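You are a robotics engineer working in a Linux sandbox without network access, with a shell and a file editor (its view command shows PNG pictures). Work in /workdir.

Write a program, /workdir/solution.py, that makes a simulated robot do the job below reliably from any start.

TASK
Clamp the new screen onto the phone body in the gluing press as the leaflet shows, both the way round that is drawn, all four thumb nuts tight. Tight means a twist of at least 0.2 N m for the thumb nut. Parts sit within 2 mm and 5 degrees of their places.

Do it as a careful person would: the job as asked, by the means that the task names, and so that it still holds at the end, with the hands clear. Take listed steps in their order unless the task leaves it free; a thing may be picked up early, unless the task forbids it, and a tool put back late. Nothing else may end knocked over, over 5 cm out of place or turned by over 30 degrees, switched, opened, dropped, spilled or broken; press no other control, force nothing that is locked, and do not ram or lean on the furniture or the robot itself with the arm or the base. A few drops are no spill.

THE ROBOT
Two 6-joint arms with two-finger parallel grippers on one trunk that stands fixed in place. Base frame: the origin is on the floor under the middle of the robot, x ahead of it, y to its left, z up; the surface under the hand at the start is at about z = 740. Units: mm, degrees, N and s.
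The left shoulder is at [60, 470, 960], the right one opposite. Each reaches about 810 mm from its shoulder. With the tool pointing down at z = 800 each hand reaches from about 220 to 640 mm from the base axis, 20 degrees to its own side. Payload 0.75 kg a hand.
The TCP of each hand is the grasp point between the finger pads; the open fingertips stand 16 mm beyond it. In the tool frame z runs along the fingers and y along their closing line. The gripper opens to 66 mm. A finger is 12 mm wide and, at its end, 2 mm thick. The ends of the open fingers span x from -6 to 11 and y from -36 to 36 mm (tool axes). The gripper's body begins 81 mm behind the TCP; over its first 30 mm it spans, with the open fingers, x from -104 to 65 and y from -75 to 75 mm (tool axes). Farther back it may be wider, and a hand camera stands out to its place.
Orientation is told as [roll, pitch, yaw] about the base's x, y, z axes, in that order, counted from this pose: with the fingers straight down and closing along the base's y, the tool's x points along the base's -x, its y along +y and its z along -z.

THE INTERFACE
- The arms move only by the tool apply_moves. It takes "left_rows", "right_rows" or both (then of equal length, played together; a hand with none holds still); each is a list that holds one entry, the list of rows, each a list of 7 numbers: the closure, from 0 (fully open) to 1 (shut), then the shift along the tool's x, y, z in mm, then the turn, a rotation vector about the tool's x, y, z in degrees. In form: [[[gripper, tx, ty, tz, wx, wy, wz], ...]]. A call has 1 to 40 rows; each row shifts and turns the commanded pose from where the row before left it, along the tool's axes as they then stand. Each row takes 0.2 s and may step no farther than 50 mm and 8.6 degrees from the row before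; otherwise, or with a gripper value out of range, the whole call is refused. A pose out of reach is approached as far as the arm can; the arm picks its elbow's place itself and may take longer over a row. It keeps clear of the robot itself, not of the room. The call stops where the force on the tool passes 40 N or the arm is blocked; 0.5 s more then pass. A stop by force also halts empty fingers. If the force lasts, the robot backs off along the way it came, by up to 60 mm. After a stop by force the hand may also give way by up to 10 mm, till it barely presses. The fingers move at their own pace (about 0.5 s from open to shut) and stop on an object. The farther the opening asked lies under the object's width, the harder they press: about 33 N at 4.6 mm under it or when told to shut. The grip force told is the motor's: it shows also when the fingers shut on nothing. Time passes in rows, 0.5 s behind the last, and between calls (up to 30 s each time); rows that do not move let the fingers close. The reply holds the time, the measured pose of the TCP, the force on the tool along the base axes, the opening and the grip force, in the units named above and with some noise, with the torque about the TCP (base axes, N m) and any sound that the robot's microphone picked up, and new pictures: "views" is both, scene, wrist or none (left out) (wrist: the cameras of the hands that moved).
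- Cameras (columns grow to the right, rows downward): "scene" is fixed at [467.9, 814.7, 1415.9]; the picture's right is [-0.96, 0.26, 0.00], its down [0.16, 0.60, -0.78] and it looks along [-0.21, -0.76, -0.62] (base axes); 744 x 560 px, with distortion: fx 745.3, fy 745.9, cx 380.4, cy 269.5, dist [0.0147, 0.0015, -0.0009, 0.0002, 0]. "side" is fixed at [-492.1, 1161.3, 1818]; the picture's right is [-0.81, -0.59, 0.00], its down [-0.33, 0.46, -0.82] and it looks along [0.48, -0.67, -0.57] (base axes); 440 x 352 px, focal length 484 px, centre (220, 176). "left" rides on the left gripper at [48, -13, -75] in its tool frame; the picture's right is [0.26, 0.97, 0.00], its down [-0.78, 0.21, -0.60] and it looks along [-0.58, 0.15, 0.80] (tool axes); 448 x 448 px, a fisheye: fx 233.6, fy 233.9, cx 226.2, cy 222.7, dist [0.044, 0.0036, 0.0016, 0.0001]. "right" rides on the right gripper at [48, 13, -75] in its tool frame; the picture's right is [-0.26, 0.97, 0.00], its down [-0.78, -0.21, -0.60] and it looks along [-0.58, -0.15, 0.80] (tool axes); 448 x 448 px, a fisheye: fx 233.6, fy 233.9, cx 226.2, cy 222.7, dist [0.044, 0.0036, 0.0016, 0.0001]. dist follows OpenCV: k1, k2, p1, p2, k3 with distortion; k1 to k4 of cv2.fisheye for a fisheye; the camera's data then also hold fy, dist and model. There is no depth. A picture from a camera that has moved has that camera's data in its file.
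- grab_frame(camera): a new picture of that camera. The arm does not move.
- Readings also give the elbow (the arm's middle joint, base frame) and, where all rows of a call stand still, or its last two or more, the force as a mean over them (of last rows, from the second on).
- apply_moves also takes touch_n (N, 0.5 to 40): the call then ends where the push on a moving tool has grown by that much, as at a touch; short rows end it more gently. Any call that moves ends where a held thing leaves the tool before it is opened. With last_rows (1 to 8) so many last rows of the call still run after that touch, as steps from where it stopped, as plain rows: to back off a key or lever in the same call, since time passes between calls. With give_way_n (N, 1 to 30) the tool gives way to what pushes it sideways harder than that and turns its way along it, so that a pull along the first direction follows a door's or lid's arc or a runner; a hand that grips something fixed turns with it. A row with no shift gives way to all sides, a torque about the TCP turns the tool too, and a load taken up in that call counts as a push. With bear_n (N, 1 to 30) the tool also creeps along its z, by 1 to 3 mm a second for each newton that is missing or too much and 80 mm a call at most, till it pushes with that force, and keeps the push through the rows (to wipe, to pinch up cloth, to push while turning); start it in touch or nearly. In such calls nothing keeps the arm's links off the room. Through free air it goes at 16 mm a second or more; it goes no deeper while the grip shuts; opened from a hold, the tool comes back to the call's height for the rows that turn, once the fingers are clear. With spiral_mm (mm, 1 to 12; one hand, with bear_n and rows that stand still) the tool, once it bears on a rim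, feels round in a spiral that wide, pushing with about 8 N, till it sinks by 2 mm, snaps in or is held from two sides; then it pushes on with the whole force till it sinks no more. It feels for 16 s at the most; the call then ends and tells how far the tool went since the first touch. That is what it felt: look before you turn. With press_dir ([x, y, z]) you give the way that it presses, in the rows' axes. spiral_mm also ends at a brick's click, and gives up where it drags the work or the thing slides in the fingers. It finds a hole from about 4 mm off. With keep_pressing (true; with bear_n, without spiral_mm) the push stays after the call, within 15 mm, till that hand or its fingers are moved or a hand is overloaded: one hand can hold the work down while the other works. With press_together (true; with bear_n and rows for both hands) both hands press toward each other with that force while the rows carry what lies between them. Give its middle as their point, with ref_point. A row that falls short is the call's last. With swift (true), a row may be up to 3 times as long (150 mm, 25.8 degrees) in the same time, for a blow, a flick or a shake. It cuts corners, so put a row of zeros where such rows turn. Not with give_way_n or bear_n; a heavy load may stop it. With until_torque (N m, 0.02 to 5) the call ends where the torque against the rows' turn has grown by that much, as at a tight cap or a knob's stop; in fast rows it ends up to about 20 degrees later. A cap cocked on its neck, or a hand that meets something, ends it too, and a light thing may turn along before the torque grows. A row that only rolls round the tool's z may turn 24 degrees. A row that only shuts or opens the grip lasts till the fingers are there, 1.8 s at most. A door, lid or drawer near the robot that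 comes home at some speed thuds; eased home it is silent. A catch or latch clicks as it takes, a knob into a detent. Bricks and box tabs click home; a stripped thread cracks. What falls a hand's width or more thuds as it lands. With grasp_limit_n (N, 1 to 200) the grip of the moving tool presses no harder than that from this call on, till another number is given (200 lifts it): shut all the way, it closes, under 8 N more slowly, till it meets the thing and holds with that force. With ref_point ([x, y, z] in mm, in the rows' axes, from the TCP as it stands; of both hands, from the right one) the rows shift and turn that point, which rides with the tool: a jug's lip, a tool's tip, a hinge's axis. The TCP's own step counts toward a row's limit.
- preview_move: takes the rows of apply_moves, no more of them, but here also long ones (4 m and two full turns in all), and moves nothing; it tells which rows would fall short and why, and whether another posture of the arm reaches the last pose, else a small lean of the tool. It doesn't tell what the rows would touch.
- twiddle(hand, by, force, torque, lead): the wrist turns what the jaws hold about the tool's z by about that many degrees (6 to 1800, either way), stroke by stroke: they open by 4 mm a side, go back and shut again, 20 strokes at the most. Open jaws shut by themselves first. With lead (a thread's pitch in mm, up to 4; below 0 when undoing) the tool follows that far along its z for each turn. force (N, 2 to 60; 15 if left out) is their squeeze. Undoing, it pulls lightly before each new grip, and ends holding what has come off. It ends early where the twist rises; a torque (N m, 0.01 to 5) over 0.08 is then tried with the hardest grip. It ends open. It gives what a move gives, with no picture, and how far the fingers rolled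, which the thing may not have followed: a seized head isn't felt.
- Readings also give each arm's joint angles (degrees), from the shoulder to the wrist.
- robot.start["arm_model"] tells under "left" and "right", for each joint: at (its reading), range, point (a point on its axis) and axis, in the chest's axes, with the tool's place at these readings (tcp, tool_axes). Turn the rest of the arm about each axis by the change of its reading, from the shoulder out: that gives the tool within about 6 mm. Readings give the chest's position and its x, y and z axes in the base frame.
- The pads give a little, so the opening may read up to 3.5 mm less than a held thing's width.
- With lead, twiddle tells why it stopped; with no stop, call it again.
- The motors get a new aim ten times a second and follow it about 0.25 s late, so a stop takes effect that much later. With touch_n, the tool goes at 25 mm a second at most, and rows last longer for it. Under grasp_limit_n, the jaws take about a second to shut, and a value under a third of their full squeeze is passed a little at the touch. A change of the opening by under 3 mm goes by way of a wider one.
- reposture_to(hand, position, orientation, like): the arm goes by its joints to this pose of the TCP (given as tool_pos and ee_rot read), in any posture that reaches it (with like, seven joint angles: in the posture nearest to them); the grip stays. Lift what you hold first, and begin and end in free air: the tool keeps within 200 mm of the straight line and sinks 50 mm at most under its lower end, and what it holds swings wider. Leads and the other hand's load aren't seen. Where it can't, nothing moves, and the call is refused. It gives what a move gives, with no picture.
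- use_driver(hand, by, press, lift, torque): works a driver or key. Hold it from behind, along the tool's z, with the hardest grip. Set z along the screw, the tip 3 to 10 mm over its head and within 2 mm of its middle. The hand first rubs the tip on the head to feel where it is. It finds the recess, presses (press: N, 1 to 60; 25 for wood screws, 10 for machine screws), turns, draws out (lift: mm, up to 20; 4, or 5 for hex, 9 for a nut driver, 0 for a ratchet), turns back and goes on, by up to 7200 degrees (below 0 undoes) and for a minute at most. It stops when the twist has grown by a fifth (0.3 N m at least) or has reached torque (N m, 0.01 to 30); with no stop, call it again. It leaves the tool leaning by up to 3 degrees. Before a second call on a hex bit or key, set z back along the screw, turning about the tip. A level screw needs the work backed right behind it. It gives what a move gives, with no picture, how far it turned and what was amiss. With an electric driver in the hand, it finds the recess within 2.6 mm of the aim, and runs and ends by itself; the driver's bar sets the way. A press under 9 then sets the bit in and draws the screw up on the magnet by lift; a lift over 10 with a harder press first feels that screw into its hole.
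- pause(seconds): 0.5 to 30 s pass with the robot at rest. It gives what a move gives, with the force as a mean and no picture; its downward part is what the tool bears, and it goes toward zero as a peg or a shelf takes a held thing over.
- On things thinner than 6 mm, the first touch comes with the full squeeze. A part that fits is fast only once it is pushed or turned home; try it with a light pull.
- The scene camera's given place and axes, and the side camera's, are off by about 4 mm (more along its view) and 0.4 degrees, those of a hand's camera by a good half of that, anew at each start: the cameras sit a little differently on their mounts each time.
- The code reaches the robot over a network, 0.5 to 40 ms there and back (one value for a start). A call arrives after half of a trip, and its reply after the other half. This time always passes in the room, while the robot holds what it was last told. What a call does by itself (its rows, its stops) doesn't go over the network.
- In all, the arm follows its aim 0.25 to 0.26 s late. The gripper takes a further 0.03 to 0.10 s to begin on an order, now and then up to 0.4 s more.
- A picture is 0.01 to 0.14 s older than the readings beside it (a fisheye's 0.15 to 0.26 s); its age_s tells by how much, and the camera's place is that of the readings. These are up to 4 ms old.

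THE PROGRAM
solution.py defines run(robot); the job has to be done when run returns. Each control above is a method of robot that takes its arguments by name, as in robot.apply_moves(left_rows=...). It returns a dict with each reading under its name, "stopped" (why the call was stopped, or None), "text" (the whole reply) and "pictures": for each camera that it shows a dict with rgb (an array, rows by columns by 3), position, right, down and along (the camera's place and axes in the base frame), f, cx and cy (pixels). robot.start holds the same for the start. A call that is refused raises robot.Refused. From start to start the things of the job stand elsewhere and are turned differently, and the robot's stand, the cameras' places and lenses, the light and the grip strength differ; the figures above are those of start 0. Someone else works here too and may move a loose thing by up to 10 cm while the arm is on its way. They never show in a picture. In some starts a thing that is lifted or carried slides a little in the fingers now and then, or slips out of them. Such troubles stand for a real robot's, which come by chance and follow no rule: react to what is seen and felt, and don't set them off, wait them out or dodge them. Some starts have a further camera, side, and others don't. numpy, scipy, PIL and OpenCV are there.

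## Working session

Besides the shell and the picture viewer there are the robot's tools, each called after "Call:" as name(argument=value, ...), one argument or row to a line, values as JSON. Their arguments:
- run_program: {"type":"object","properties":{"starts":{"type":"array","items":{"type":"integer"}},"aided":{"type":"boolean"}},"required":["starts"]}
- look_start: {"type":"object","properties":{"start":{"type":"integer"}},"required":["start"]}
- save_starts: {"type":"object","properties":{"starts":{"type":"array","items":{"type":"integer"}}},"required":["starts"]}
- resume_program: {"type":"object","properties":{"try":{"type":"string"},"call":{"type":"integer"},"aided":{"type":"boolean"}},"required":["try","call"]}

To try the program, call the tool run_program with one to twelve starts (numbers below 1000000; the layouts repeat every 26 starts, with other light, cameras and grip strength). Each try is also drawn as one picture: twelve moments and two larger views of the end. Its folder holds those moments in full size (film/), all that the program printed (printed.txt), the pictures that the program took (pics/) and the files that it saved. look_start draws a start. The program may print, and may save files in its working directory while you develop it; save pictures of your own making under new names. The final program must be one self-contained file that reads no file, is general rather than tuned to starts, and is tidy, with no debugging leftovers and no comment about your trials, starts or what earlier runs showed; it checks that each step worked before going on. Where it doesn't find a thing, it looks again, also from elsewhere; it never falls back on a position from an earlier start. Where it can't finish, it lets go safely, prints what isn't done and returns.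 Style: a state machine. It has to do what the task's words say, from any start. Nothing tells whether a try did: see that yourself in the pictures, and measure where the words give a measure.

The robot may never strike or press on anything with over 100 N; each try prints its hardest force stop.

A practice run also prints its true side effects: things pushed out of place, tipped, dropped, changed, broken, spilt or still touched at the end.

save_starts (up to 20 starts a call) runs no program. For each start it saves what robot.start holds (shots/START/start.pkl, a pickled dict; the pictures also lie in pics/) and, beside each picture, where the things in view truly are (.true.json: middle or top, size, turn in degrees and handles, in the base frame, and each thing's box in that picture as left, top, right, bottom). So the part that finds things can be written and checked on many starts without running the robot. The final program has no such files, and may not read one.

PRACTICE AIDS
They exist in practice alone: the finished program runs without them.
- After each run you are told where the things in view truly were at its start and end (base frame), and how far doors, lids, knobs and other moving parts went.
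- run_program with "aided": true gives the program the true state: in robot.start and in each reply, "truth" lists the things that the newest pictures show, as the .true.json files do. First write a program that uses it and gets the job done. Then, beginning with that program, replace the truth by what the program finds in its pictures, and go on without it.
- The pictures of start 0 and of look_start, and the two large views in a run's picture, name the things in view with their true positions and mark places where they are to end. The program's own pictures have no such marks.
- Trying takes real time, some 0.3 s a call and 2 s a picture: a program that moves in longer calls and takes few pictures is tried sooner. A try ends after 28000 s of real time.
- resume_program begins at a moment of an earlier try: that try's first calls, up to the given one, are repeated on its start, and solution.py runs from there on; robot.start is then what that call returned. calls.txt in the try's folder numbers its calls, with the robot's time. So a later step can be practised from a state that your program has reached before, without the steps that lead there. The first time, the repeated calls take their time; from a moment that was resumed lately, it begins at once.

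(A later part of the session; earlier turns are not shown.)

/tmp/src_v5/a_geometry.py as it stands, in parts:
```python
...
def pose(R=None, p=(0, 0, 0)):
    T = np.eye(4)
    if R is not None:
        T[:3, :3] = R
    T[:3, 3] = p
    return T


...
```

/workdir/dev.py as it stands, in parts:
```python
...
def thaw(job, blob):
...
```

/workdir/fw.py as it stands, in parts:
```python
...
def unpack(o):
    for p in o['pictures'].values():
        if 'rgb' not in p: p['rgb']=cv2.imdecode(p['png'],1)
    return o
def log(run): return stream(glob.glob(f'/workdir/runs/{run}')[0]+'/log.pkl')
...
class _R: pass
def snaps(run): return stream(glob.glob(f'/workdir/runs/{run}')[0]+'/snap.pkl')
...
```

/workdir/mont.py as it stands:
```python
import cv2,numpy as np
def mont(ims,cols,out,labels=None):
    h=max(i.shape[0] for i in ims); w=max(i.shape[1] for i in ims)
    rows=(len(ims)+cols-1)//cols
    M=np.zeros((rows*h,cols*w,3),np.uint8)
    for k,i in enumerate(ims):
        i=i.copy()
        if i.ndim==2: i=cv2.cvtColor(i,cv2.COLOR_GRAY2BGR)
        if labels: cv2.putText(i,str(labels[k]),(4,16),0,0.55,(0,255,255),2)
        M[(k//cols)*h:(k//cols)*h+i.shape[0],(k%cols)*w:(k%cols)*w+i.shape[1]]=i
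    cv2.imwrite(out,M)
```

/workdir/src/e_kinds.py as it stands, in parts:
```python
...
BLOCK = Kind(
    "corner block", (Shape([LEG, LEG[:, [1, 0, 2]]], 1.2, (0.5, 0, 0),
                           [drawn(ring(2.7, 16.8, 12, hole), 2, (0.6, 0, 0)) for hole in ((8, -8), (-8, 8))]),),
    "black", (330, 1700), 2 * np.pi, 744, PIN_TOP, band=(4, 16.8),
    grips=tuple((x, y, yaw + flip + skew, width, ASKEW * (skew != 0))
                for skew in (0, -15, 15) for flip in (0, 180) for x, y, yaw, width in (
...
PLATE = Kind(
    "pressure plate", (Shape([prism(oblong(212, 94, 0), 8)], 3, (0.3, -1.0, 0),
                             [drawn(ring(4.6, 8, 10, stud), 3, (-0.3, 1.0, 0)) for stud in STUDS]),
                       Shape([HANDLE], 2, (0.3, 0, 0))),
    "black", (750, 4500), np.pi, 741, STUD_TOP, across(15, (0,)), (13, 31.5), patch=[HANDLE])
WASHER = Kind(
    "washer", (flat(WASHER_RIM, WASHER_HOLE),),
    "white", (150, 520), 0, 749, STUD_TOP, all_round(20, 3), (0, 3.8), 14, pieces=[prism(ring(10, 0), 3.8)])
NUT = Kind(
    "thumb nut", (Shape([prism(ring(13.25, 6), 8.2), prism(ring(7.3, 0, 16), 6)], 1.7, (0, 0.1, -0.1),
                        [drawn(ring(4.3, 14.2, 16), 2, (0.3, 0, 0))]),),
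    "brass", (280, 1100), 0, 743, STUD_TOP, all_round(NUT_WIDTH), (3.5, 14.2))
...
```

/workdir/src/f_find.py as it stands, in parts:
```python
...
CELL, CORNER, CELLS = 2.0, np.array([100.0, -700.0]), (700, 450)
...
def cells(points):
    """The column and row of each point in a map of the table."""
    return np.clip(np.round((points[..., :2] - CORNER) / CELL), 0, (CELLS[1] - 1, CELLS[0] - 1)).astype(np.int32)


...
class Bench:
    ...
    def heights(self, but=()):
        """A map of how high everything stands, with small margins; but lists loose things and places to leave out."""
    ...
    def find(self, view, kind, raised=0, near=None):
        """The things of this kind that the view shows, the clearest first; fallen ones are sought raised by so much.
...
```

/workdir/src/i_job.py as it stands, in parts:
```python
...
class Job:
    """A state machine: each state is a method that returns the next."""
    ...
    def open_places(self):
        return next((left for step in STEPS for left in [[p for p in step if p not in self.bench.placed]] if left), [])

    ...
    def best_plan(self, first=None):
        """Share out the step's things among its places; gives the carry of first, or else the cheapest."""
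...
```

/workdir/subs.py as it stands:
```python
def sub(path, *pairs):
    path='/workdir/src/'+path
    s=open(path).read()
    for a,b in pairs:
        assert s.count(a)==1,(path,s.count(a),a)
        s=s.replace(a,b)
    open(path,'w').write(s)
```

```bash
cd /workdir && cat src/f_find.py; cat src/g_arm.py
```

```text
# ---------------------------------------------------------------- what is on the table

# Colours as lightness in per cent of the table's, and as the two tints less the table's.
TINTS = {
    "black": lambda L, a, b: L < 55,
    "brass": lambda L, a, b: (b > 34) & (a < -16) & (a > -75),
    "white": lambda L, a, b: (L > 108) & (np.abs(b + 2) < 13) & (a < -8) & (a > -28),
    "red": lambda L, a, b: (a < -60) & (b < 35),
    "orange": lambda L, a, b: (a < -55) & (b > 38),
    "green": lambda L, a, b: (a > 26) & (b > 12),
}
RAISED = (0, 1, 16, 32, 48)     # how much higher than usual a fallen thing may lie
CELL, CORNER, CELLS = 2.0, np.array([100.0, -700.0]), (700, 450)
LEAFLET_WIDTH, TABLE_DEPTH = 416.0, 190.0
STAND_FRONT, STAND_TOP = 195.0, 825.0


def tinted(view, kind):
    """Masks of the kind's colour; a second one tells black things from their shadows, or finds white ones in shade."""
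    L, a, b = view.tints
    masks = [TINTS[kind.tint](L, a, b)]
    if kind.tint == "black":
        masks.append(L < 42)
    elif kind.tint == "white":
        ground = cv2.medianBlur(np.clip(L, 0, 255).astype(np.uint8), 51)
        masks.append((L > 1.2 * ground) & (np.abs(b - 3) < 16) & (a < 0) & (a > -28))
    return masks


def cells(points):
    """The column and row of each point in a map of the table."""
    return np.clip(np.round((points[..., :2] - CORNER) / CELL), 0, (CELLS[1] - 1, CELLS[0] - 1)).astype(np.int32)


@dataclass
class Find:
    """A thing seen in a picture: the guess that the fit began from, and how its colour fills and surrounds it."""
    thing: Thing
    guess: np.ndarray
    doubt: np.ndarray
    fit: Fit
    inside: float
    around: float


class Leaflet:
    """A tent card behind the work; its frame is at the middle of its foot, with x pointing back."""

    def __init__(self, slope, aside):
        self.slope, self.aside = slope, aside
        self.pose, self.sightings = None, []
        sheet, raised = oblong(330, LEAFLET_WIDTH, 0, centre=(165, 0)), pose(ry(-slope))
        edges = drawn(sheet, 8, (-0.15, 0.35, 0.2))
        self.corners, self.model = carry(raised, sheet), flat(edges[edges.point[:, 0] < 270].moved(raised))

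    def sight(self, view, camera, work):
        """Look for it behind this point; its pose is the median of all sightings."""
        guess = pose(p=(work[0] + 85, work[1] + self.aside, TABLE))
        X0 = inv(camera) @ guess
        X = view.search(self.model, [X0 @ pose(rz(a * DEG)) for a in (-2, 0, 2)], lattice(90, 4))
        fit = view.fit(self.model, X0, spread(50, 50, 1.5, 0.4, 0.4, 1.5), X)
        if fit.share > 0.55 and fit.count > 30 and np.linalg.eigvalsh(fit.info[:2, :2])[0] > 0.5:
            T = camera @ fit.X
            self.sightings.append((*T[:2, 3], yaw_of(T)))
        x, y, yaw = np.median(self.sightings or [(*guess[:2, 3], 0)], axis=0)
        self.pose = pose(rz(yaw), (x, y, TABLE))


class Bench:
    """The loose parts, the parts that are in the press, and the leaflets that stand behind them."""

    def __init__(self, world):
        self.world = world
        self.loose, self.placed = [], {}
        self.table_colour, self.calibrated = {}, {}
        self.leaflets = Leaflet(62.8 * DEG, 0), Leaflet(60 * DEG, -560)
        self.backdrop = np.full(CELLS, TABLE - 5, np.float32)

    @property
    def press(self):
        return self.world.pose["press"]

    def see(self, view):
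        """Ready a picture for use: leave out the fingers, and measure its colours against the table's."""
        side = view.side
        if not self.calibrated.get(side) and view.opening > WIDE - 3:
            self.calibrated[side] = self.world.calibrate(view)
        view = view.without(inv(self.world.mount[side]), fingers(view.opening))
        if side not in self.table_colour:
            ground, usable, _ = self.ground(view, TABLE)
            colour = view.colour[usable & (np.abs(ground[..., 0] - 430) < 180)]
            green = (colour[:, 0] > 30) & (np.abs(colour[:, 1] - 18) < 12) & (np.abs(colour[:, 2] - 9) < 14)
            self.table_colour[side] = np.median(colour[green], axis=0)
        L, a, b = self.table_colour[side]
        view.tints = 100 * view.colour[..., 0] / L, view.colour[..., 1] - a, view.colour[..., 2] - b
        return view

    def ground(self, view, z):
        """Where each pixel's ray meets this height, whether it does so steeply enough, and the area it covers."""
        camera = self.world.camera(view)
        rays = view.rays() @ camera[:3, :3].T
        steep, height = np.maximum(-rays[..., 2], 0.05), camera[2, 3] - z
        return (camera[:3, 3] + rays * (height / steep)[..., None], (view.free > 0) & (steep > 0.4),
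                (height / view.lens["f"]) ** 2 / steep ** 3)

    def chart(self, view, work):
        """Take in where the leaflets stand behind this point of the table, and map their heights."""
        camera = self.world.camera(view)
        row, column = np.indices(CELLS)
        ground = np.dstack([CORNER + CELL * np.dstack([column, row]), np.full(CELLS, TABLE)])
        self.backdrop = np.full(CELLS, TABLE - 5, np.float32)
        for leaflet in self.leaflets:
            leaflet.sight(view, camera, work)
            depth, lane, _ = np.moveaxis(carry(inv(leaflet.pose), ground), -1, 0)
            under = (depth > 0) & ((np.abs(lane) < LEAFLET_WIDTH / 2) | (depth > TABLE_DEPTH))
            self.backdrop[under] = np.maximum(self.backdrop, TABLE + depth * np.tan(leaflet.slope))[under]

    def heights(self, but=()):
        """A map of how high everything stands, with small margins; but lists loose things and places to leave out."""
        heights = grown(self.backdrop, 1)
        heights[:, :cells(np.array([STAND_FRONT, 0]))[0]] = STAND_TOP
        standing = ([(PRESS, self.press)] + [(t.kind, self.press @ t.pose) for place, t in self.placed.items() if place not in but]
                    + [(t.kind, t.pose) for t in self.loose if t not in but])
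        pieces = [carry(T, piece) for kind, T in standing for piece in kind.pieces]
        things = np.zeros(CELLS, np.float32)
        for piece in sorted(pieces, key=lambda piece: piece[:, 2].max()):
            cv2.fillConvexPoly(things, cv2.convexHull(cells(piece)), float(piece[:, 2].max()))
        return np.maximum(heights, things)

    @staticmethod
    def patch_match(view, kind, X):
        """How well the kind's colour fills its patch at this pose, and how far it runs on round the patch."""
        patch = view.outline(X, kind.patch)
        inside, around = grown(patch, -1) & view.free, (grown(patch, 5) - grown(patch, 2)) & view.free
        if not inside.any() or not around.any():
            return 0.0, 0.0
        return max(((mask[inside > 0].mean(), mask[around > 0].mean()) for mask in tinted(view, kind)),
                   key=lambda match: match[0] - match[1])

    def examine(self, view, kind, mark, reach, rest, fallen=False):
        """A find of a thing whose patch lies within reach of this point of the room; a fallen one may lie askew."""
        back = inv(self.world.camera(view))
        about = lambda R, point: pose(R, point - R @ kind.mark)
        gap = max(3, 300 / kind.radius) * DEG
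        turns = np.arange(0, kind.period or gap, gap)
        X = view.search(kind, [back @ about(rz(a), mark) for a in turns], lattice(reach, 2.5))
        T = inv(back) @ X
        mark, R = carry(T, kind.mark), T[:3, :3]
        ray = (mark - inv(back)[:3, 3]) / (mark[2] - inv(back)[2, 3])
        level = [back @ about(R @ rz(a * gap), mark + ray * dz) for a in ((-0.7, 0, 0.7) if kind.period else (0,))
                 for dz in ((-5, 0, 5) if kind.small else (-14, -7, 0, 7, 14))]
        X = view.search(kind, level, lattice(3, 1.5))
        T, doubt, fit = self.weigh(view, kind, X, rest, 0.7)
        askew = []
        if kind.small and fit.share < (0.9 if np.linalg.norm(X[:3, 3]) < 220 else 0.65 * (kind is NUT or fallen)):
            askew = [back @ about(turn(lean * DEG * axis) @ R, mark)
                     for axis in ring(1, 0, 12) for lean in ((43, 25) if kind is NUT else (15,))]
        elif fallen and not kind.small:
            askew = [X @ motion(np.array([0, 0, dz, roll * DEG, pitch * DEG, yaw * DEG])) for dz, roll, pitch, yaw
                     in itertools.product((-6, 0, 6), (-10, 0, 10), (-10, -5, 0, 5, 10), (-3, 0, 3))]
        if askew:
            other = self.weigh(view, kind, view.search(kind, askew, lattice(3 if kind.small else 6, 1.5)), rest, 10)
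            if other[2].share > fit.share + 0.12 and (lean_of(inv(back) @ other[2].X) > 7 * DEG or not kind.small):
                T, doubt, fit = other
        inside, around = self.patch_match(view, kind, fit.X)
        trace(view, "find", kind, fit, inside - around)  # DEV
        merit = fit.share + inside - around - np.linalg.norm(fit.X[:3, 3]) / 1000
        return Find(Thing(kind, inv(back) @ fit.X, merit, fallen), T, doubt, fit, inside, around)

    def weigh(self, view, kind, X, rest, lean):
        """Fit a thing from this start, knowing only about how high it rests and how far it may lean."""
        T = self.world.camera(view) @ X
        T[2, 3] = rest
        doubt = spread(15, 15, 0.2, 0.1, 0.1, 6) if kind is PRESS else spread(15, 15, 5, lean, lean, 6 if kind.period else 0.01)
        self.world.suppose("thing", T, doubt)
        X0, S, _ = self.world.expect(view, "thing")
        return T, doubt, view.fit(kind, X0, S, X, (4, 3, 2, 2) if lean < 1 or kind.small else (7, 5, 4, 3, 2, 2))

    def find(self, view, kind, raised=0, near=None):
        """The things of this kind that the view shows, the clearest first; fallen ones are sought raised by so much.

        Round the pose near, they are also sought by their edges alone.
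        """
        rest = kind.rest + raised
        ground, usable, area = self.ground(view, rest + kind.mark[2])
        marks, finds = [], []
        for mask in tinted(view, kind):
            count, label = cv2.connectedComponents((mask & usable).astype(np.uint8))
            total = np.bincount(label.ravel(), area.ravel(), count)
            marks += [np.average(ground[label == k], 0, area[label == k])
                      for k in np.flatnonzero((total[1:] > kind.area[0]) & (total[1:] < kind.area[1])) + 1]
        marks = [(mark, 18 if kind in (PAD, PLATE) else 5) for mark in marks]
        if near is not None:
            marks.append((np.r_[near[:2, 3], rest + kind.mark[2]], 40))
        for mark, reach in marks:
            known = any(np.hypot(*(carry(find.thing.pose, kind.mark) - mark)[:2]) < 15 for find in finds)
            if 180 < mark[0] < 800 and abs(mark[1]) < 600 and not known:
                find = self.examine(view, kind, mark, reach, rest, raised > 0)
                share, match = find.fit.share, find.inside - find.around
                if find.fit.count > 20 and (share > 0.55 and match > 0.5 and share + match > 1.3
                                            or near is not None and share > 0.7 and match > 0.2):
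                    finds.append(find)
        return sorted(finds, key=lambda find: -find.thing.merit)

    def locate(self, view, thing):
        """A find of a listed thing from close by, or None."""
        kind = thing.kind
        find = self.examine(view, kind, carry(thing.pose, kind.mark), 23, max(thing.pose[2, 3], kind.rest), thing.fallen)
        share = find.fit.share
        sure = share + find.inside > 1.35 or share > (0.8 if kind.small else 0.65)
        finds = [find] if find.fit.count > 30 and share > 0.55 and sure else []
        if not finds or share < 0.75:
            finds += [find for find in self.find(view, kind) if apart(find.thing.pose, thing.pose) < 28 + 0.3 * kind.radius]
        return max(finds, key=lambda find: find.thing.merit, default=None)

    def adopt(self, view, slot, find):
        """Follow this find from now on."""
        self.world.suppose(slot, find.guess, find.doubt)
        self.world.absorb(view, slot, find.fit)

    def gather(self, view, kinds, raised=(0,), near=None):
        """List the things that the view shows, if they rest on something; tells whether any was new."""
        known, back = len(self.loose), inv(self.world.camera(view))
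        for leaflet in self.leaflets:
            view = view.without(back @ leaflet.pose, [leaflet.corners], 1)
        fitted = [carry(t.pose, piece) for t in self.placed.values() if t.kind in (WASHER, NUT) for piece in t.kind.pieces]
        view = view.without(back @ self.press, fitted + STUD_ENDS, 1)
        heights = self.heights(but=[thing for thing in self.loose if thing.kind in kinds])
        for kind, by in itertools.product(kinds, raised):
            for find in self.find(view, kind, by, near):
                (column, row), r = cells(find.thing.pose[:3, 3]), int(kind.radius / CELL)
                around = heights[max(row - r, 0):row + r, max(column - r, 0):column + r]
                if heights[row, column] - 8 < find.thing.pose[2, 3] < (around.max() + 20 if by else np.inf):
                    self.enter(find.thing)
        return len(self.loose) > known

    def enter(self, thing):
        """List a loose part, unless it is listed from a better picture or lies in the press."""
        kind, placed = thing.kind, list(self.placed.values())
        if any(t.kind is kind and apart(self.press @ t.pose, thing.pose) < 1.3 * kind.radius
               for t in placed if kind.small or t is placed[-1]):
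            return
        same = [t for t in self.loose if t.kind is kind and apart(t.pose, thing.pose) < 0.5 * kind.radius + 22]
        thing.pose[2, 3] = max(thing.pose[2, 3], kind.rest - 2)
        if all(t.merit < thing.merit for t in same):
            self.loose = [t for t in self.loose if t not in same] + [thing]

    def overlaps(self, thing):
        """Whether a small thing lies within a large one's outline, and so may only be a part of that."""
        return thing.kind.small and any((np.abs(inv(t.pose) @ thing.pose[:, 3])[:2] < t.kind.corners.max(0)[:2]).all()
                                        for t in self.loose if not t.kind.small)

    def follow(self, view, slot, kind, strays=(0, 4)):
        """Look for a thing where it is expected, then as if it had strayed by so many mm, and take in what is seen.

        Gives the share of its edges that showed, or 0 if they were too few.
        """
        X0, known, _ = self.world.expect(view, slot)
        best = needed = None
        for stray in strays:
            doubt = spread(stray, stray, 0, 0, 0, 0.5 * stray * (kind.period > 0))
            S = known + doubt
            reach = np.clip(3 * np.sqrt(S[0, 0] + S[1, 1]), 4, 18 + 2 * stray * (not kind.small))
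            swing = min(3 * np.sqrt(S[5, 5]), 12 * DEG) * (kind.period > 0)
            n, lift = int(swing * kind.radius / 2), min(reach / 3, 4)
            starts = [X0 @ pose(rz(swing * k / max(n, 1))) for k in range(-n, n + 1)]
            X = view.search(kind, starts, lattice(reach, max(1.5, reach / 18), (-lift, 0, lift)))
            fit = view.fit(kind, X0, S, X, (4, 3, 2, 2))
            if best is None or fit.count > 1.15 * best.count + 10 * (slot == "press"):
                best, needed = fit, doubt
            if best.share > (0.6 if slot == "press" else 0.7):
                break
        trace(view, "follow", kind, best, motion_of(inv(X0) @ best.X))  # DEV
        share, count = (0.35, 35) if slot == "press" else (0.55, 20)
        if best.share < share or best.count < count:
            return 0.0
        self.world.doubt(slot, needed)
        self.world.absorb(view, slot, best)
        return best.share


# ---------------------------------------------------------------- moving an arm

def way(side, start, goal, n):
    """Poses on the straight way, easing in and out; the wrist rolls within its range."""
    roll = joints(side, start)[5], joints(side, goal)[5]
    for k in range(1, n + 1):
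        s = k / n
        s = 0.3 * s + 0.7 * s * s * (3 - 2 * s)
        T = pose(turn_onto(start[:3, 2], unit(start[:3, 2] * (1 - s) + goal[:3, 2] * s)) @ start[:3, :3],
                 start[:3, 3] * (1 - s) + goal[:3, 3] * s)
        T = within_reach(side, T, REACH + 5)
        yield T @ pose(rz(roll[0] * (1 - s) + roll[1] * s - joints(side, T)[5]))


class Arm:
    """One arm.  Its joints sag and stick, so each command is led by what the joint has been seen to lag."""
    SAG = np.array([0.0, -1.1, -0.3, 0.0, -0.1, 0.0]) * DEG
    STICK = np.array([0.16, 0.75, 0.35, 0.08, 0.08, 0.08]) * DEG
    CAUTION = np.array([0.5, 0.0, 4.0, 0.3, 0.3, 0.05]) / DEG

    def __init__(self, robot, side, world):
        self.robot, self.side, self.world = robot, side, world
        self.sag, self.stick = self.SAG, self.STICK.copy()
        self.closure = 0.0
        self.take(robot.start)
        self.command, self.in_step = self.read, False

    @property
    def tool(self):
        return self.world.true(self.side, self.read)

    @property
    def twist(self):
        """The torque (N m) against a clockwise roll of the tool."""
        return -np.dot(self.reply[self.side + "_moment"], self.read[:3, 2])

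    def take(self, reply):
        self.reply = reply
        self.read = read_pose(self.side, reply)
        self.opening = reply[self.side + "_opening"]
        self.world.travel(self.side, self.read)

    def get_in_step(self):
        """In free air, make the commanded pose known again."""
        if not self.in_step:
            rpy = Rotation.from_matrix(self.command[:3, :3] @ DOWN).as_euler("xyz", degrees=True)
            with contextlib.suppress(self.robot.Refused):
                self.take(self.robot.reposture_to(hand=self.side, position=self.command[:3, 3].tolist(),
                                                  orientation=rpy.tolist(), like=self.reply[self.side + "_joint angles"]))
                self.in_step = True

    def send(self, poses, look=False, **options):
        """Command these poses in turn; tells whether a torque, or the grip slipping under it, ended the move."""
        rows, last, scale = [], self.command, 3 if options.get("swift") else 1
        for T in poses:
            step = motion_of(inv(last) @ T)
            n = int(max(np.linalg.norm(step[:3]) / 48, np.linalg.norm(step[3:]) / (8.4 * DEG)) / scale) + 1
            for k in range(1, n + 1):
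                here = last @ motion(step * k / n)
                move = motion_of(inv(rows[-1][0] if rows else last) @ here)
                rows.append((here, [self.closure, *move[:3].tolist(), *(move[3:] / DEG).tolist()]))
            last = T
        for first in range(0, len(rows), 40):
            batch = rows[first:first + 40]
            views = "wrist" if look and first + 40 >= len(rows) else "none"
            try:
                self.take(self.robot.apply_moves(**{self.side + "_rows": [[row for _, row in batch]]}, views=views, **options))
            except self.robot.Refused as refusal:
                raise Trouble(f"a move of the {self.side} arm was refused: {refusal}") from None
            self.command, stopped = batch[-1][0], self.reply["stopped"]
            if stopped or "out of reach" in self.reply["text"]:
                self.command, self.in_step = self.resting(), False
                note("   stopped", stopped or [l for l in self.reply["text"].split("\n") if "out of reach" in l])  # DEV
                if stopped and "until_torque" in options and ("torque grew" in stopped or "left the tool" in stopped):
                    return True
                raise Trouble(f"the {self.side} arm was stopped: {stopped or 'out of reach'}")
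        return False

    def resting(self):
        """The command under which the arm stays where it is."""
        return forward(self.side, joints(self.side, self.read) + self.sag)[0]

    def lag(self):
        return joints(self.side, self.command) - joints(self.side, self.read)

    def trace(self, poses, look=False, free=True, **options):
        """Pass through these poses, one a row; free tells that they end out of touch."""
        side = self.side
        first, lead = joints(side, self.read), self.lag()
        anchor, heading, commands = first.copy(), np.zeros(6), []
        for T in poses:
            q = self.world.reading(side, T)
            moved = np.abs(q - anchor) > 0.15 * DEG
            heading[moved], anchor[moved] = np.sign(q - anchor)[moved], q[moved]
            lead = np.where(heading == 0, np.clip(lead, self.sag - self.stick, self.sag + self.stick),
                            self.sag + heading * self.stick)
            commands.append(forward(side, q + lead)[0])
        ended = self.send(commands + commands[-1:] * look, look, **options)
        if free and self.in_step:
            off = self.lag() - self.sag
            slid = (np.abs(q - first) > 1.2 * DEG) & (heading == np.sign(q - first))
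            error = off - np.where(slid, heading * self.stick, np.clip(off, -self.stick, self.stick))
            error = np.clip(error, -DEG, DEG)
            self.sag = np.clip(self.sag + 0.4 * error, self.SAG - 2 * DEG, self.SAG + 2 * DEG)
            self.stick[1] = np.clip(self.stick[1] + 0.25 * error[1] * heading[1] * slid[1], 0.5 * DEG, 1.1 * DEG)
        return ended

    def move(self, *goals, speed=220.0, look=False, free=True):
        """Go by these poses at no more than speed (mm/s)."""
        start, poses = self.tool, []
        for goal in goals:
            swing = np.linalg.norm(turn_vector(start[:3, :3].T @ goal[:3, :3]))
            swing = max(swing, np.abs(joints(self.side, goal) - joints(self.side, start))[5])
            n = int(1.35 * max(np.linalg.norm(goal[:3, 3] - start[:3, 3]) / (0.2 * speed), swing / (8 * DEG))) + 1
            poses += way(self.side, start, goal, n)
            start = goal
        self.trace(poses, look, free)

    def rise(self, height, **options):
        self.move(within_reach(self.side, shifted(self.tool, height * UP), REACH + 3), speed=80, **options)

    def miss(self, goal, point):
        """The shift of a point of the tool and the turn (mm, degrees; the room's axes) that are left to the goal."""
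        tool = self.tool
        return np.r_[carry(goal, point) - carry(tool, point), turn_vector(goal[:3, :3] @ tool[:3, :3].T) / DEG]

    def leverage(self, point):
        """How each joint shifts a point of the tool and turns the tool, in the units of miss."""
        R, J = self.tool[:3, :3], forward(self.side, joints(self.side, self.read))[1]
        return np.vstack([R @ (J[:3] + np.cross(J[3:].T, point).T), R @ J[3:] / DEG])

    def step_joints(self, step):
        """Turn the joints by these small angles; those with none keep their command."""
        q, old = joints(self.side, self.read), joints(self.side, self.command)
        sliding = q + step + self.sag + np.sign(step) * (self.stick - 0.05 * DEG)
        new = np.where(step > 0, np.maximum(old + 0.7 * step, sliding), np.minimum(old + 0.7 * step, sliding))
        new = np.where(step == 0, old, new)
        self.send([forward(self.side, (old + new) / 2)[0], forward(self.side, new)[0]])

    def aim(self, goal, point, across, lean=2.0, yaw=1.0, least=-np.inf, tries=4):
        """Correct till the shoulder alone, lowering the tool, would bring the point within these bounds of the goal.

        It ends early with less than the least height left.  Gives the miss as a multiple of the bounds.
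        """
        bounds = np.array([across, across, 0.1, lean, lean, yaw])
        for attempt in range(tries + 1):
            J, miss = self.leverage(point), self.miss(goal, point)
            left = (miss - J[:, 1] * miss[2] / J[2, 1]) / bounds
            worst = max(np.hypot(*left[:2]), np.hypot(*left[3:5]), abs(left[5]))
            note("   aim", attempt, left * bounds, "height %.1f" % -miss[2])  # DEV
            if worst <= 1 or attempt == tries or -miss[2] < least:
                return worst
            J = J / bounds[:, None]
            step = np.linalg.lstsq(np.vstack([J, np.diag(self.CAUTION)]), np.r_[miss / bounds, np.zeros(6)], rcond=None)[0]
            step[np.linalg.norm(J[[0, 1, 3, 4, 5]], axis=0) * np.abs(step) < 0.25] = 0
            step[1] = 0
            self.step_joints(step * (0.7 if attempt else 0.9))

    def lower(self, goal, point, slack=0.7, push=7.0):
        """Lower the point to the goal's height by the shoulder; tells whether it got there before being held up.

        It is held up when the command has gone on by push (mm) without it.
        """
        pushed, left = 0.0, -self.miss(goal, point)[2]
        for _ in range(12):
            note("   lower: left %.1f pushed %.1f" % (left, pushed), self.miss(goal, point)[:2])  # DEV
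            if left <= slack or pushed >= push:
                break
            step = np.clip(0.85 * left, 2.0 + pushed / 2, 4.0)
            self.step_joints(np.array([0, -step / self.leverage(point)[2, 1], 0, 0, 0, 0]))
            sank = left + self.miss(goal, point)[2]
            left, pushed = left - sank, 0.0 if sank > 0.6 * step else pushed + step - sank
        return left <= slack

    def feel(self, goal, point, slack):
        """While bearing down, circle the point ever wider round the goal till it sinks; tells whether it did."""
        J, start = self.leverage(point)[[0, 1, 5], 3:], self.miss(goal, point)
        centre = np.r_[joints(self.side, self.command)[:3], (joints(self.side, self.read) + self.sag)[3:]]
        command = lambda *off: forward(self.side, centre + np.r_[0, 0, 0, np.linalg.solve(J, start[[0, 1, 5]] + off)])[0]
        for rows in np.arange(40).reshape(4, 10):
            self.send([command((1.5 + k / 8) * np.cos(k), (1.5 + k / 8) * np.sin(k), 1.3 * np.sin(0.57 * k)) for k in rows])
            height = self.miss(goal, point)[2]
            note("   feel", self.miss(goal, point))  # DEV
            if height > min(start[2] + 2.0, -slack):
                break
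        self.send([command(0, 0, 0)])
        return self.miss(goal, point)[2] > min(start[2] + 1.5, -slack)

    def relax(self):
        """Stop pushing, so that the hand stays where it is when it lets go."""
        self.send([self.resting()])

    def jaws(self, opening, squeeze=200.0):
        """Open or shut to this width, pressing no harder than squeeze (N)."""
        self.closure = float(np.clip(1 - opening / WIDE, 0, 1))
        self.send([self.command], grasp_limit_n=squeeze)

    def view(self):
        """The hand camera's picture of the present moment."""
        if self.side not in self.reply["pictures"]:
            self.take({**self.reply, "pictures": self.robot.grab_frame(camera=self.side)["pictures"]})
        return View(self.side, self.reply)
```

```bash
cd /workdir && cat t94.py; cat t89.py; cat fw.py | head -80; cat st.py
```

```text
exec(open('fw.py').read())
# close check views: is the washer on the stud found by the wide search when it is not listed as placed? and nothing when it is?
import re
ok=fp=N=0
for f in sorted(glob.glob('runs/019*/notes.txt')):
    run=f[5:-10];Ls=open(f).read().split('\n')
    ns=[int(l.split()[0]) for i,l in enumerate(Ls) if 'STATE check' in l and any('check washer' in x for x in Ls[i:i+5])][::2]
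    if not ns: continue
    L=log(run)
    for n in ns:
        J=job_at(run,n,'check',L);J.arm.reply=unpack(L[n]);v=J.see();J.see_press(v,J.plan.place);B=J.bench;T=B.press@J.plan.place.pose
        old=[t for t in B.loose if t.kind is WASHER];r=[]
        for placed in (0,1):
            B.loose=[t for t in B.loose if t.kind is not WASHER]+old
            if placed: B.placed[J.plan.place]=J.plan.place
            B.gather(v,[WASHER],RAISED,shifted(T,(15,-15,0)))
            r.append([((t.pose[:3,3]-T[:3,3]).round().astype(int).tolist(),round(float(t.merit),1)) for t in B.loose if t.kind is WASHER and t not in old and all(apart(t.pose,o.pose)>20 for o in old)])
        print(run[9:],n,*r)
exec(open('fw.py').read())
def why(J,t,side='right'):
    W,B,kind=J.world,J.bench,t.kind
    P=J.planner(t);poses,widths=grasps(kind);poses=t.pose@poses
    q=joints(side,poses)-W.error[side][:6];far=stretch(side,poses);fl=P.floor(kind,t.pose);rows=[]
    for k in range(len(poses)):
        pts=hand_points(gape(widths[k]));h=np.where(P.tight>fl+1,P.tight,0)
        p=carry(poses[k],pts);c_=cells(p);c=p[:,2]-h[c_[:,1],c_[:,0]]
        ok=(far[k]<REACH)&(abs(q[k,3])<100*DEG)&(abs(q[k,5])<165*DEG)&(abs(q[k,4]-65*DEG)<53*DEG)
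        if far[k]<REACH+12: rows.append((c.min(),ok,kind.grips[k//len(LEANS)][2:4],round(LEANS[k%len(LEANS)]/DEG),round(far[k]),(q[k]/DEG).round(),pts[c.argmin()].round(),p[c.argmin()].round()))
    print(t.pose[:3,3],yaw_of(t.pose)/DEG,t.pose[:3,2],fl,[ (l.pose[:2,3].round(),round(yaw_of(l.pose)/DEG,1)) for l in B.leaflets])
    for r in sorted(rows,key=lambda r:-r[0])[:8]: print('  %.1f'%r[0],*r[1:])
if __name__=='__main__':
    J=job_at('019_start22',137,'choose');why(J,[t for t in J.bench.loose if t.kind is BLOCK][0])
    J=job_at('019_start22',12,'choose');why(J,max([t for t in J.bench.loose if t.kind is BLOCK],key=lambda t:t.pose[0,3]))
import glob,pickle,sys,time,os
for _f in sorted(glob.glob('/workdir/src/[a-z]_*.py')): exec(compile(open(_f).read(),_f,'exec'))
from mont import mont
np.set_printoptions(precision=2,suppress=True,linewidth=180)
def draw(v,sc=2,crop=None,gam=.7):
    im=(255*(v.lens['rgb'][:,:,::-1]/255.)**gam).astype(np.uint8)
    im=cv2.resize(im,None,fx=sc,fy=sc,interpolation=cv2.INTER_CUBIC)
    uv,ok=v.debug[:2]
    for u,a in zip(uv,ok): cv2.circle(im,tuple(((u+.5)*sc*16-8).astype(int)),14,(0,255,0) if a else (0,0,255),-1,cv2.LINE_AA,4)
    if crop:
        c=((uv.min(0)+uv.max(0))/2*sc).astype(int);r=int(crop*sc)
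        im=cv2.copyMakeBorder(im,r,r,r,r,0)[c[1]:c[1]+2*r,c[0]:c[0]+2*r]
    return im
def rect(v,X,z,x0,x1,y0,y1,s,gam=.8):
    xs,ys=np.meshgrid(np.arange(x0,x1,1/s),np.arange(y1,y0,-1/s))
    uv=v.project(carry(X,np.stack([xs,ys,xs*0+z],-1)))
    im=View.sample(np.ascontiguousarray(v.lens['rgb'][:,:,::-1]),uv,cv2.INTER_CUBIC)
    return (255*(im/255.)**gam).astype(np.uint8)
def note(*a,**k): pass
def keep(*a,**k): pass
def stream(p):
    out=[]
    with open(p,'rb') as f:
        while True:
            try: out.append(pickle.load(f))
            except (EOFError,pickle.UnpicklingError): return out
def unpack(o):
    for p in o['pictures'].values():
        if 'rgb' not in p: p['rgb']=cv2.imdecode(p['png'],1)
    return o
def log(run): return stream(glob.glob(f'/workdir/runs/{run}')[0]+'/log.pkl')
TRACE=[]
def trace(view,tag,kind,fit,extra=None): TRACE.append((tag,kind.name,fit.share,fit.count,extra,getattr(fit,'debug',(np.zeros((0,2)),[]))[:2]))
def overlay(rgb,marks,sc=1.4):
    im=cv2.resize((255*(rgb[:,:,::-1]/255.)**.7).astype(np.uint8),None,fx=sc,fy=sc,interpolation=cv2.INTER_CUBIC)
    for uv,ok,txt in marks:
        for u,a in zip(uv,ok): cv2.circle(im,tuple(((u+.5)*sc*16-8).astype(int)),10,(0,255,0) if a else (0,0,255),-1,cv2.LINE_AA,4)
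        if len(uv): cv2.putText(im,txt,tuple(np.maximum(uv.min(0)*sc,(0,12)).astype(int)),0,.42,(255,0,255),1,cv2.LINE_AA)
    return im
NAME={'corner block':BLOCK,'silicone pad':PAD,'phone body':BODY,'new screen':SCREEN,'pressure plate':PLATE,'nylon washer':WASHER,'thumb nut':NUT,'press base':PRESS}
def mapimg(B):
    H=B.heights();im=np.dstack([H*0,np.clip((H-740)*2,0,255),H*0]).astype(np.uint8)
    for t in B.loose: cv2.putText(im,t.kind.name.split()[-1][:2]+'%.1f'%t.merit,cells(t.pose[:3,3]).tolist(),0,.35,(255,255,255))
    return im[100:620,30:400]
import io,zlib,base64
_ALL_STEPS=STEPS
_src=open('/workdir/dev.py').read()
exec(_src[_src.index('def _named'):_src.index('def snapshot')]+_src[_src.index('def thaw'):_src.index('def restore')])
class _R: pass
def snaps(run): return stream(glob.glob(f'/workdir/runs/{run}')[0]+'/snap.pkl')
def job_at(run,n,state=None,L=None):
    L=L or log(run);S=[s for s in snaps(run) if s[0]<=n and state in (None,s[1])][-1]
    r=_R();r.start=unpack(L[0]);J=Job(r);thaw(J,S[2]);return J
# stat.py RUNGLOB: one line per carry
import re,glob,sys
for f in sorted(glob.glob('/workdir/runs/%s/notes.txt'%sys.argv[1])):
    out=[];cur=None;t0=0
    for l in open(f):
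        w=l.split();t=int(w[1][:-1])
        if w[2]=='plan': kind=re.match(r'[a-z ]+',' '.join(w[3:])).group().split()[-1][:3];side='L' if ' left ' in l else 'R';lean=re.search(r'lean (\d+)',l).group(1)
        if w[2]=='STATE':
            s=w[3]
            if s=='grasp': out.append('\n' *0+' | %d %s%s%s:'%(int(w[0]),kind,side,lean))
            elif s in('lay_down','seek','survey','recover','seek_press','screw','tighten','drag'): out.append(' '+s.upper()[:6]+('@%s'%w[0] if s not in('lay_down',) else ''))
        elif w[2]=='feel': out.append('f')
        elif w[2]=='not' : out.append('X')
        elif w[2]=='seated': out.append('v')
        elif w[2]=='first': out.append('s')
        elif w[2]=='TROUBLE': out.append(' !'+' '.join(w[4:9]))
    print(f.split('/')[-2],'%ds'%t,''.join(out));print()
```

```bash
cd /workdir && cat src/e_kinds.py; cat dev.py
```

```text
# ---------------------------------------------------------------- the things of the job

@dataclass(eq=False)
class Kind:
    """A kind of thing: its looks, the coloured patch that gives it away, and how it is gripped."""
    name: str
    shapes: tuple
    tint: str
    area: tuple             # the patch's least and greatest area
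    period: float           # the turn after which the thing looks the same; 0 if it is round
    rest: float             # the likeliest height of its underside
    gate: float = 0.0       # the height in the press at which it meets what guides it
    grips: tuple = ()       # x, y and the tool's yaw (degrees) in the thing's frame, the width, and a cost
    band: tuple = (0, 0)    # the heights on the thing between which the fingertips hold it
    squeeze: float = 200.0  # the hardest that the fingers may press it (N)
    pieces: list = None
    patch: list = None

    def __post_init__(self):
        self.pieces = self.pieces or [piece for shape in self.shapes for piece in shape.pieces]
        self.patch = self.patch or self.pieces
        self.corners = np.vstack(self.pieces)
        self.mark = np.vstack(self.patch).mean(0)
        self.radius = np.hypot(*self.corners[:, :2].T).max()
        self.small = bool(self.radius < 30)

    def __call__(self, eye):
        return Edges.join([shape(eye) for shape in self.shapes])

    def alike(self):
        """The turns that leave the thing as it was."""
        return [pose(rz(a)) for a in np.arange(0, 2 * np.pi - 0.01, self.period or 15 * DEG)]


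def arrow(tip, foot, half, z):
    return np.array([(tip, 0, z), (foot, -half, z), (foot, half, z)], float)


def across(width, spots=(0, -14, 14, -26, 26)):
    return tuple((x, 0, yaw, width, abs(x) / 7) for x in spots for yaw in (0, 180))


def all_round(width, diagonal=0):
    """Grips of a round thing; the diagonal ones cost more if it rests on a square post."""
    return tuple((0, 0, yaw, width, diagonal * (20 < yaw % 90 < 70)) for yaw in range(0, 360, 15))


QUARTERS = ((1, 1), (-1, 1), (-1, -1), (1, -1))
STUDS = [(92.0 * sx, 34.3 * sy) for sx, sy in QUARTERS]
BASE_TOP, PIN_TOP, BLOCK_TOP, STUD_TOP = 14.0, 22.5, 30.8, 54.7
POSTS = [prism(ring(r, BASE_TOP, 8, stud), top - BASE_TOP) for stud in STUDS for r, top in ((6.5, 34), (4, STUD_TOP))]
STUD_ENDS = [prism(ring(4, 46, 8, stud), STUD_TOP - 46) for stud in STUDS]
NUT_WIDTH, PITCH = 26.5, 1.25
ASKEW = 8.0     # the cost of a grip that turns the thing as it closes, and so serves only to draw it out
BASE_ARROW, SCREEN_ARROW = arrow(-106.6, -84, 13.25, BASE_TOP), arrow(-46.7, -30.1, 10.05, 3)
BASE_RIM, BASE_MARK = drawn(oblong(220, 110, BASE_TOP), 2.5, (0, 0.6, 0)), drawn(BASE_ARROW, 1.5, (0, 0.15, 0))
LEG = np.array([(x, y, z) for x, z in ((0, 0), (13.1, 0), (13.1, 16.8), (1.7, 16.8), (0, 14.6)) for y in (-16, 13.1)])
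BOARD = oblong(31.9, 46.9, 8, centre=(-41.3, 0))
HANDLE = prism(oblong(68, 15, 8), 23.5)
WASHER_RIM, WASHER_HOLE = drawn(ring(10, 3.8, 32), 2, (-0.25, 0.3, -0.1)), drawn(ring(4.4, 3.8, 16), 2, (0.25, -0.3, 0.1))

PRESS = Kind(
    "press", (flat(BASE_RIM, BASE_MARK),), "orange", (60, 520), 2 * np.pi, TABLE,
    pieces=[prism(oblong(220, 110, 0), BASE_TOP)] + POSTS, patch=[BASE_ARROW])
BLOCK = Kind(
    "corner block", (Shape([LEG, LEG[:, [1, 0, 2]]], 1.2, (0.5, 0, 0),
                           [drawn(ring(2.7, 16.8, 12, hole), 2, (0.6, 0, 0)) for hole in ((8, -8), (-8, 8))]),),
    "black", (330, 1700), 2 * np.pi, 744, PIN_TOP, band=(4, 16.8),
    grips=tuple((x, y, yaw + flip + skew, width, ASKEW * (skew != 0))
                for skew in (0, -15, 15) for flip in (0, 180) for x, y, yaw, width in (
        (6.55, -1.45, 0, 29.1), (-1.45, 6.55, 90, 29.1), (6.55, -10, 90, 13.1), (-10, 6.55, 0, 13.1))))
PAD = Kind(
    "silicone pad", (Shape([prism(oblong(126.4, 58.3, 0, 3.5), 5)], 2.5, (0, 0.1, -0.05)),),
    "red", (3000, 11000), np.pi, 751, BLOCK_TOP, across(58), (0.5, 5))
BODY = Kind(
    "phone body", (Shape([prism(oblong(126.8, 58.4, 0, 5), 8)], 2.5, (0, 0.12, -0.1),
                         [drawn(BOARD, 2.5, (0, -0.15, 0)), drawn(oblong(60.5, 45.1, 8, centre=(9.05, 0)), 2.5, (0.4, 0, 0)),
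                          drawn(oblong(13.8, 46.9, 8, centre=(50.4, 0)), 2.5, (0.4, 0, 0))]),),
    "green", (500, 2000), 2 * np.pi, 751, BLOCK_TOP, across(58), (1.5, 8), patch=[BOARD])
SCREEN = Kind(
    "screen", (Shape([prism(oblong(126, 58.1, 0, 5.5), 3)], 2.5, (-0.2, 0, 0),
                     [drawn(oblong(98.9, 52.3, 3, centre=(0.8, 0)), 2.5, (0.15, 0, 0)),
                      drawn(SCREEN_ARROW, 1.5, (-0.2, 0.05, 0))]),),
    "orange", (60, 350), 2 * np.pi, 751, BLOCK_TOP, across(58), (-0.7, 3), patch=[SCREEN_ARROW])
PLATE = Kind(
    "pressure plate", (Shape([prism(oblong(212, 94, 0), 8)], 3, (0.3, -1.0, 0),
                             [drawn(ring(4.6, 8, 10, stud), 3, (-0.3, 1.0, 0)) for stud in STUDS]),
                       Shape([HANDLE], 2, (0.3, 0, 0))),
    "black", (750, 4500), np.pi, 741, STUD_TOP, across(15, (0,)), (13, 31.5), patch=[HANDLE])
WASHER = Kind(
    "washer", (flat(WASHER_RIM, WASHER_HOLE),),
    "white", (150, 520), 0, 749, STUD_TOP, all_round(20, 3), (0, 3.8), 14, pieces=[prism(ring(10, 0), 3.8)])
NUT = Kind(
    "thumb nut", (Shape([prism(ring(13.25, 6), 8.2), prism(ring(7.3, 0, 16), 6)], 1.7, (0, 0.1, -0.1),
                        [drawn(ring(4.3, 14.2, 16), 2, (0.3, 0, 0))]),),
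    "brass", (280, 1100), 0, 743, STUD_TOP, all_round(NUT_WIDTH), (3.5, 14.2))
PARTS = (BLOCK, PAD, BODY, SCREEN, PLATE, WASHER, NUT)


def washer_in_shade(eye):
    """All of a washer's edges that show; between the fingers it may be lighter or darker than its ground."""
    rim, hole = (edges.moved(pose(p=(0, 0, -3.8)), 0) for edges in (WASHER_RIM, WASHER_HOLE))
    sight = hole.point + (eye - hole.point) * 3.8 / eye[2]
    return Edges.join([WASHER_RIM, WASHER_HOLE, rim[((eye - rim.point) * rim.outward).sum(1) > 15],
                       hole[np.hypot(*sight[:, :2].T) < 3.9]]).moved(np.eye(4), (0.35, 0.45, 0.2))


@dataclass(eq=False)
class Thing:
    """A loose part in the room's frame, or a part's place in the press's frame."""
    kind: Kind
    pose: np.ndarray
    merit: float = 0.0
    fallen: bool = False


# The leaflet's steps, each with its places in the press, whose arrow points along -x.
STEPS = (
    [Thing(BLOCK, pose(rz(k * np.pi / 2), (63.4 * sx, 29.4 * sy, BASE_TOP))) for k, (sx, sy) in enumerate(QUARTERS)],
    [Thing(PAD, pose(p=(0, 0, BASE_TOP)))],
    [Thing(BODY, pose(p=(0, 0, 19)))],
    [Thing(SCREEN, pose(p=(0, 0, 27)))],
    [Thing(PAD, pose(p=(0, 0, 30)))],
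    [Thing(PLATE, pose(p=(0, 0, 35)))],
    [Thing(WASHER, pose(p=(*stud, 43))) for stud in STUDS],
    [Thing(NUT, pose(p=(*stud, 47))) for stud in STUDS],
)


def plate_over_base(eye):
    """The plate's far top edges, where they show against the base."""
    rim = drawn(oblong(212, 94, 8), 4, (0, -0.8, 0))
    behind = rim.point + (rim.point - eye) * 29 / (eye[2] - 8)
    return rim[(np.abs(behind[:, :2]) < (108, 53)).all(1) & (((eye - rim.point) * rim.outward).sum(1) < 0)]


# What shows well of the parts once the plate is on.
UNDER_GLASS = {
    PAD: [flat(drawn(oblong(126.4, 58.3, 5), 4, (0, 0.45, 0)))],
    PLATE: [plate_over_base, Shape([HANDLE], 3, (0.3, 0, 0))],
    WASHER: [Shape(WASHER.pieces, 3, (-0.1, 0.3, -0.25))],
}


def assembly(placed, glass, eye):
    """The press as seen from eye with these parts in it, and with the plate over it at the pose glass, or None."""
    solids = [(None, planes_of(post)) for post in POSTS]
    solids += [(t, planes_of(carry(t.pose, piece))) for t in placed for piece in (t.kind.patch if t.kind is PLATE else t.kind.pieces)]
    parts = [(None, BASE_RIM), (None, BASE_MARK)]
    if glass is None:
        parts += [(t, BLOCK(carry(inv(t.pose), eye))[::2].moved(t.pose)) for t in placed if t.kind is BLOCK]
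    else:
        bare, dimmed = (crossing(planes_of(carry(glass, PLATE.pieces[0])), BASE_RIM.point, eye, margin) for margin in (1.5, -1.5))
        parts = [(None, BASE_RIM[bare < 0]), (None, BASE_RIM[dimmed > 0].moved(np.eye(4), (0, 1.2, 0))),
                 (None, BASE_MARK.moved(np.eye(4), (0, 0.35, 0)))]
        for t in placed:
            parts += [(t, shape(carry(inv(t.pose), eye)).moved(t.pose)) for shape in UNDER_GLASS.get(t.kind, ())]
    return replace(PRESS, shapes=(flat(*(part[np.all([crossing(planes, part.point, eye, 1.0) < 3.5 for t, planes in solids
                                                      if t is None or t is not owner], 0)] for owner, part in parts)),))


# ======== development hooks
import pickle, time, os
np.set_printoptions(precision=2, suppress=True, linewidth=200)
_DEV = {"n": 0, "clock": 0.0, "t0": time.process_time()}


def note(*a, detail=False, show=False):
    s = "%d %.0fs " % (_DEV["n"], _DEV["clock"]) + " ".join("%.2f" % x if isinstance(x, float) else str(x) for x in a)
    with open("notes.txt", "a") as f:
        f.write(s + "\n")
    if show:
        print(s)


def keep(tag, **data):
    with open("keep.pkl", "ab") as f:
        pickle.dump((tag, _DEV["n"], data), f)


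def trace(view, tag, kind, fit, extra=None):
    if tag != "find":
        note("   " + tag, kind.name, "%.2f" % fit.share, fit.count, extra / [1, 1, 1, DEG, DEG, DEG])
    keep("trace", what=tag, kind=kind.name, side=view.side, share=fit.share, count=fit.count, extra=extra, X=fit.X,
         marks=getattr(fit, "debug", (np.zeros((0, 2)), []))[:2])


import io, zlib, base64


def _named():
    named = {"kind " + k.name: k for k in PARTS + (PRESS,)}
    named.update({"place %d %d" % (i, j): p for i, step in enumerate(_ALL_STEPS) for j, p in enumerate(step)})
    named.update({"class " + c.__name__: c for c in (World, Bench, Arm, Thing, Plan, Leaflet)})
    return named


def snapshot(job, state):
    note("STATE", state.__name__)
    ids = {id(v): k for k, v in _named().items()}
    ids[id(job.arms["left"].robot)] = "robot"

    class P(pickle.Pickler):
        def persistent_id(self, o):
            if isinstance(o, dict) and "pictures" in o and "text" in o:
                return "reply"
            if getattr(o, "__name__", "") == "<lambda>":
                return "lambda"
            return ids.get(id(o))
    f = io.BytesIO()
    P(f).dump(vars(job))
    with open("snap.pkl", "ab") as g:
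        pickle.dump((_DEV["n"], state.__name__, zlib.compress(f.getvalue())), g)


def thaw(job, blob):
    named = dict(_named(), **{"lambda": None}, robot=job.arms["left"].robot, reply=job.arms["left"].robot.start)

    class U(pickle.Unpickler):
        def persistent_load(self, k):
            return named[k]
    vars(job).update(U(io.BytesIO(zlib.decompress(blob))).load())


def restore(job):
    pass


class Logged:
    def __init__(self, robot):
        self._r = robot
        self.start = robot.start
        self.Refused = robot.Refused
        self._log("start", {}, robot.start)

    def _log(self, name, kw, o):
        d = {k: v for k, v in o.items() if k != "pictures"}
        d["pictures"] = {k: dict({a: b for a, b in p.items() if a != "rgb"}, png=cv2.imencode(".png", p["rgb"])[1]) for k, p in o["pictures"].items()}
        d["call"] = (name, kw)
        _DEV["clock"] = o.get("clock", _DEV["clock"])
        with open("log.pkl", "ab") as f:
            pickle.dump(d, f)

    def __getattr__(self, name):
        def call(**kw):
            o = getattr(self._r, name)(**kw)
            _DEV["n"] += 1
            self._log(name, kw, o)
            return o
        return call


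_run = run


def run(robot):
    try:
        _run(Logged(robot))
    finally:
        print("cpu %.0f s" % (time.process_time() - _DEV["t0"]))
```

```bash
cd /workdir && cat > e3.py <<'EOF'
from subs import sub
sub('f_find.py',
("""                (column, row), r = cells(find.thing.pose[:3, 3]), int(kind.radius / CELL)
                around = heights[max(row - r, 0):row + r, max(column - r, 0):column + r]
                if heights[row, column] - 8 < find.thing.pose[2, 3] < (around.max() + 20 if by else np.inf):
""","""                column, row = cells(find.thing.pose[:3, 3])
                under, around = (heights[max(row - r, 0):row + r + 1, max(column - r, 0):column + r + 1]
                                 for r in (3, int(kind.radius / CELL)))
                if np.percentile(under, 25) - 8 < find.thing.pose[2, 3] < (around.max() + 20 if by else np.inf):
"""))
EOF
python e3.py && python t94.py 2>&1 | tail -20
cat > t95.py <<'EOF'
exec(open('fw.py').read())
for f in sorted(glob.glob('runs/018*/notes.txt')+glob.glob('runs/019*/notes.txt')):
    run=f[5:-10]
    L=log(run)[:1];S=[s for s in snaps(run) if s[1]=='choose']
    out=[];seen=set()
    for s in S:
        r=_R();r.start=unpack(L[0]);J=Job(r);thaw(J,s[2])
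        pl=J.open_places()
        if not pl or pl[0].kind in seen or not any(t.kind is pl[0].kind for t in J.bench.loose): continue
        k=pl[0].kind;seen.add(k)
        if k not in (BLOCK,NUT,PLATE,WASHER): continue
        t0=time.time();ps=[J.best_plan(t) for t in J.bench.loose if t.kind is k]
        out.append('%s %s %.1fs'%(k.name[-5:],[round(float(p.cost)) for p in ps],(time.time()-t0)/len(ps)))
    print(run[:3],run[9:],*out,flush=True)
EOF
timeout 570 python t95.py
```

```text
11 277 [([-1, -1, 3], 1.8)] []
11 353 [([-48, -8, 1], 1.7), ([0, 0, 2], 1.1)] [([-48, -8, 1], 1.7)]
14 325 [([-2, -1, 4], 1.1)] []
14 397 [([0, 0, 0], 1.3)] []
17 359 [([-1, 0, 2], 1.4)] []
17 456 [([-1, 0, 4], 1.7)] []
18 340 [([-2, 0, 3], 1.1)] []
18 412 [([0, 0, 1], 1.6)] []
19 316 [] []
19 383 [([-1, -1, 2], 1.1)] []
23 328 [([-1, 0, 2], 1.7)] []
23 388 [([-3, 0, 4], 1.5)] []
24 248 [([0, 1, 1], 1.5)] []
24 426 [([-2, 0, 4], 1.8)] []
25 298 [] []
25 393 [([0, 0, 2], 1.3)] []
6 311 [([0, 0, 2], 1.4)] []
6 384 [([-2, -1, 4], 1.3)] []Traceback (most recent call last):
  File "/workdir/t95.py", line 12, in <module>
    t0=time.time();ps=[J.best_plan(t) for t in J.bench.loose if t.kind is k]
                       ~~~~~~~~~~~^^^
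  File "/workdir/src/i_job.py", line 198, in best_plan
    places, planner = self.open_places(), self.planner()
                                          ~~~~~~~~~~~~^^
  File "/workdir/src/i_job.py", line 55, in planner
    return Planner(self.world, self.bench.heights(but), self.mishaps)
                               ~~~~~~~~~~~~~~~~~~^^^^^
  File "/workdir/src/f_find.py", line 122, in heights
    heights = grown(self.backdrop, 1)
                    ^^^^^^^^^^^^^
AttributeError: 'Bench' object has no attribute 'backdrop'
```

```bash
cd /workdir && sed -i "s/glob.glob('runs\/018\*\/notes.txt')+//" t95.py && timeout 570 python t95.py
```

```text
019 10 block [7, 0, 10, 7] 4.2s
019 11 block [6, 2, 1, 6] 4.4s plate [0] 0.1s asher [6, 6, 0, 1] 0.8s
019 14 block [11, 5, 10, 12] 3.1s plate [20] 0.0s asher [9, 5, 7, 1] 0.4s
019 15 block [4, 0, 8, 1] 3.9s plate [2] 0.0s
019 17 block [6, 2, 4, 13] 3.5s plate [1] 0.0s asher [1, 6, 6, 4] 0.5s b nut [7, 3, 7, 17] 0.5s
019 18 block [2, 0, 6, 7] 3.7s plate [2] 0.0s asher [6, 6, 0, 0] 0.6s b nut [8, 8, 8, 2] 0.6s
019 19 block [6, 1, 6, 2] 3.6s plate [0] 0.0s asher [6, 0, 7, 2] 0.6s b nut [7, 1, 7, 9] 0.6s
019 22 block [1, 8, 7, 24] 4.0s
019 23 block [3, 6, 0, 6] 4.2s plate [0] 0.0s asher [3, 6, 1, 6] 0.8s b nut [7, 7, 9, 6] 0.7s
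019 24 block [1, 6, 0, 3] 5.2s plate [0] 0.1s asher [3, 1, 0, 2] 0.9s b nut [4, 4, 15, 1000] 0.7s
019 25 block [2, 0, 7, 7] 4.1s plate [2] 0.0s asher [6, 6, 6, 0] 0.5s b nut [2, 1, 1, 12] 0.7s
019 6 block [2, 0, 8, 0] 4.5s plate [0] 0.0s asher [0, 7, 0, 3] 0.6s b nut [1, 6, 1, 14] 0.6s
```

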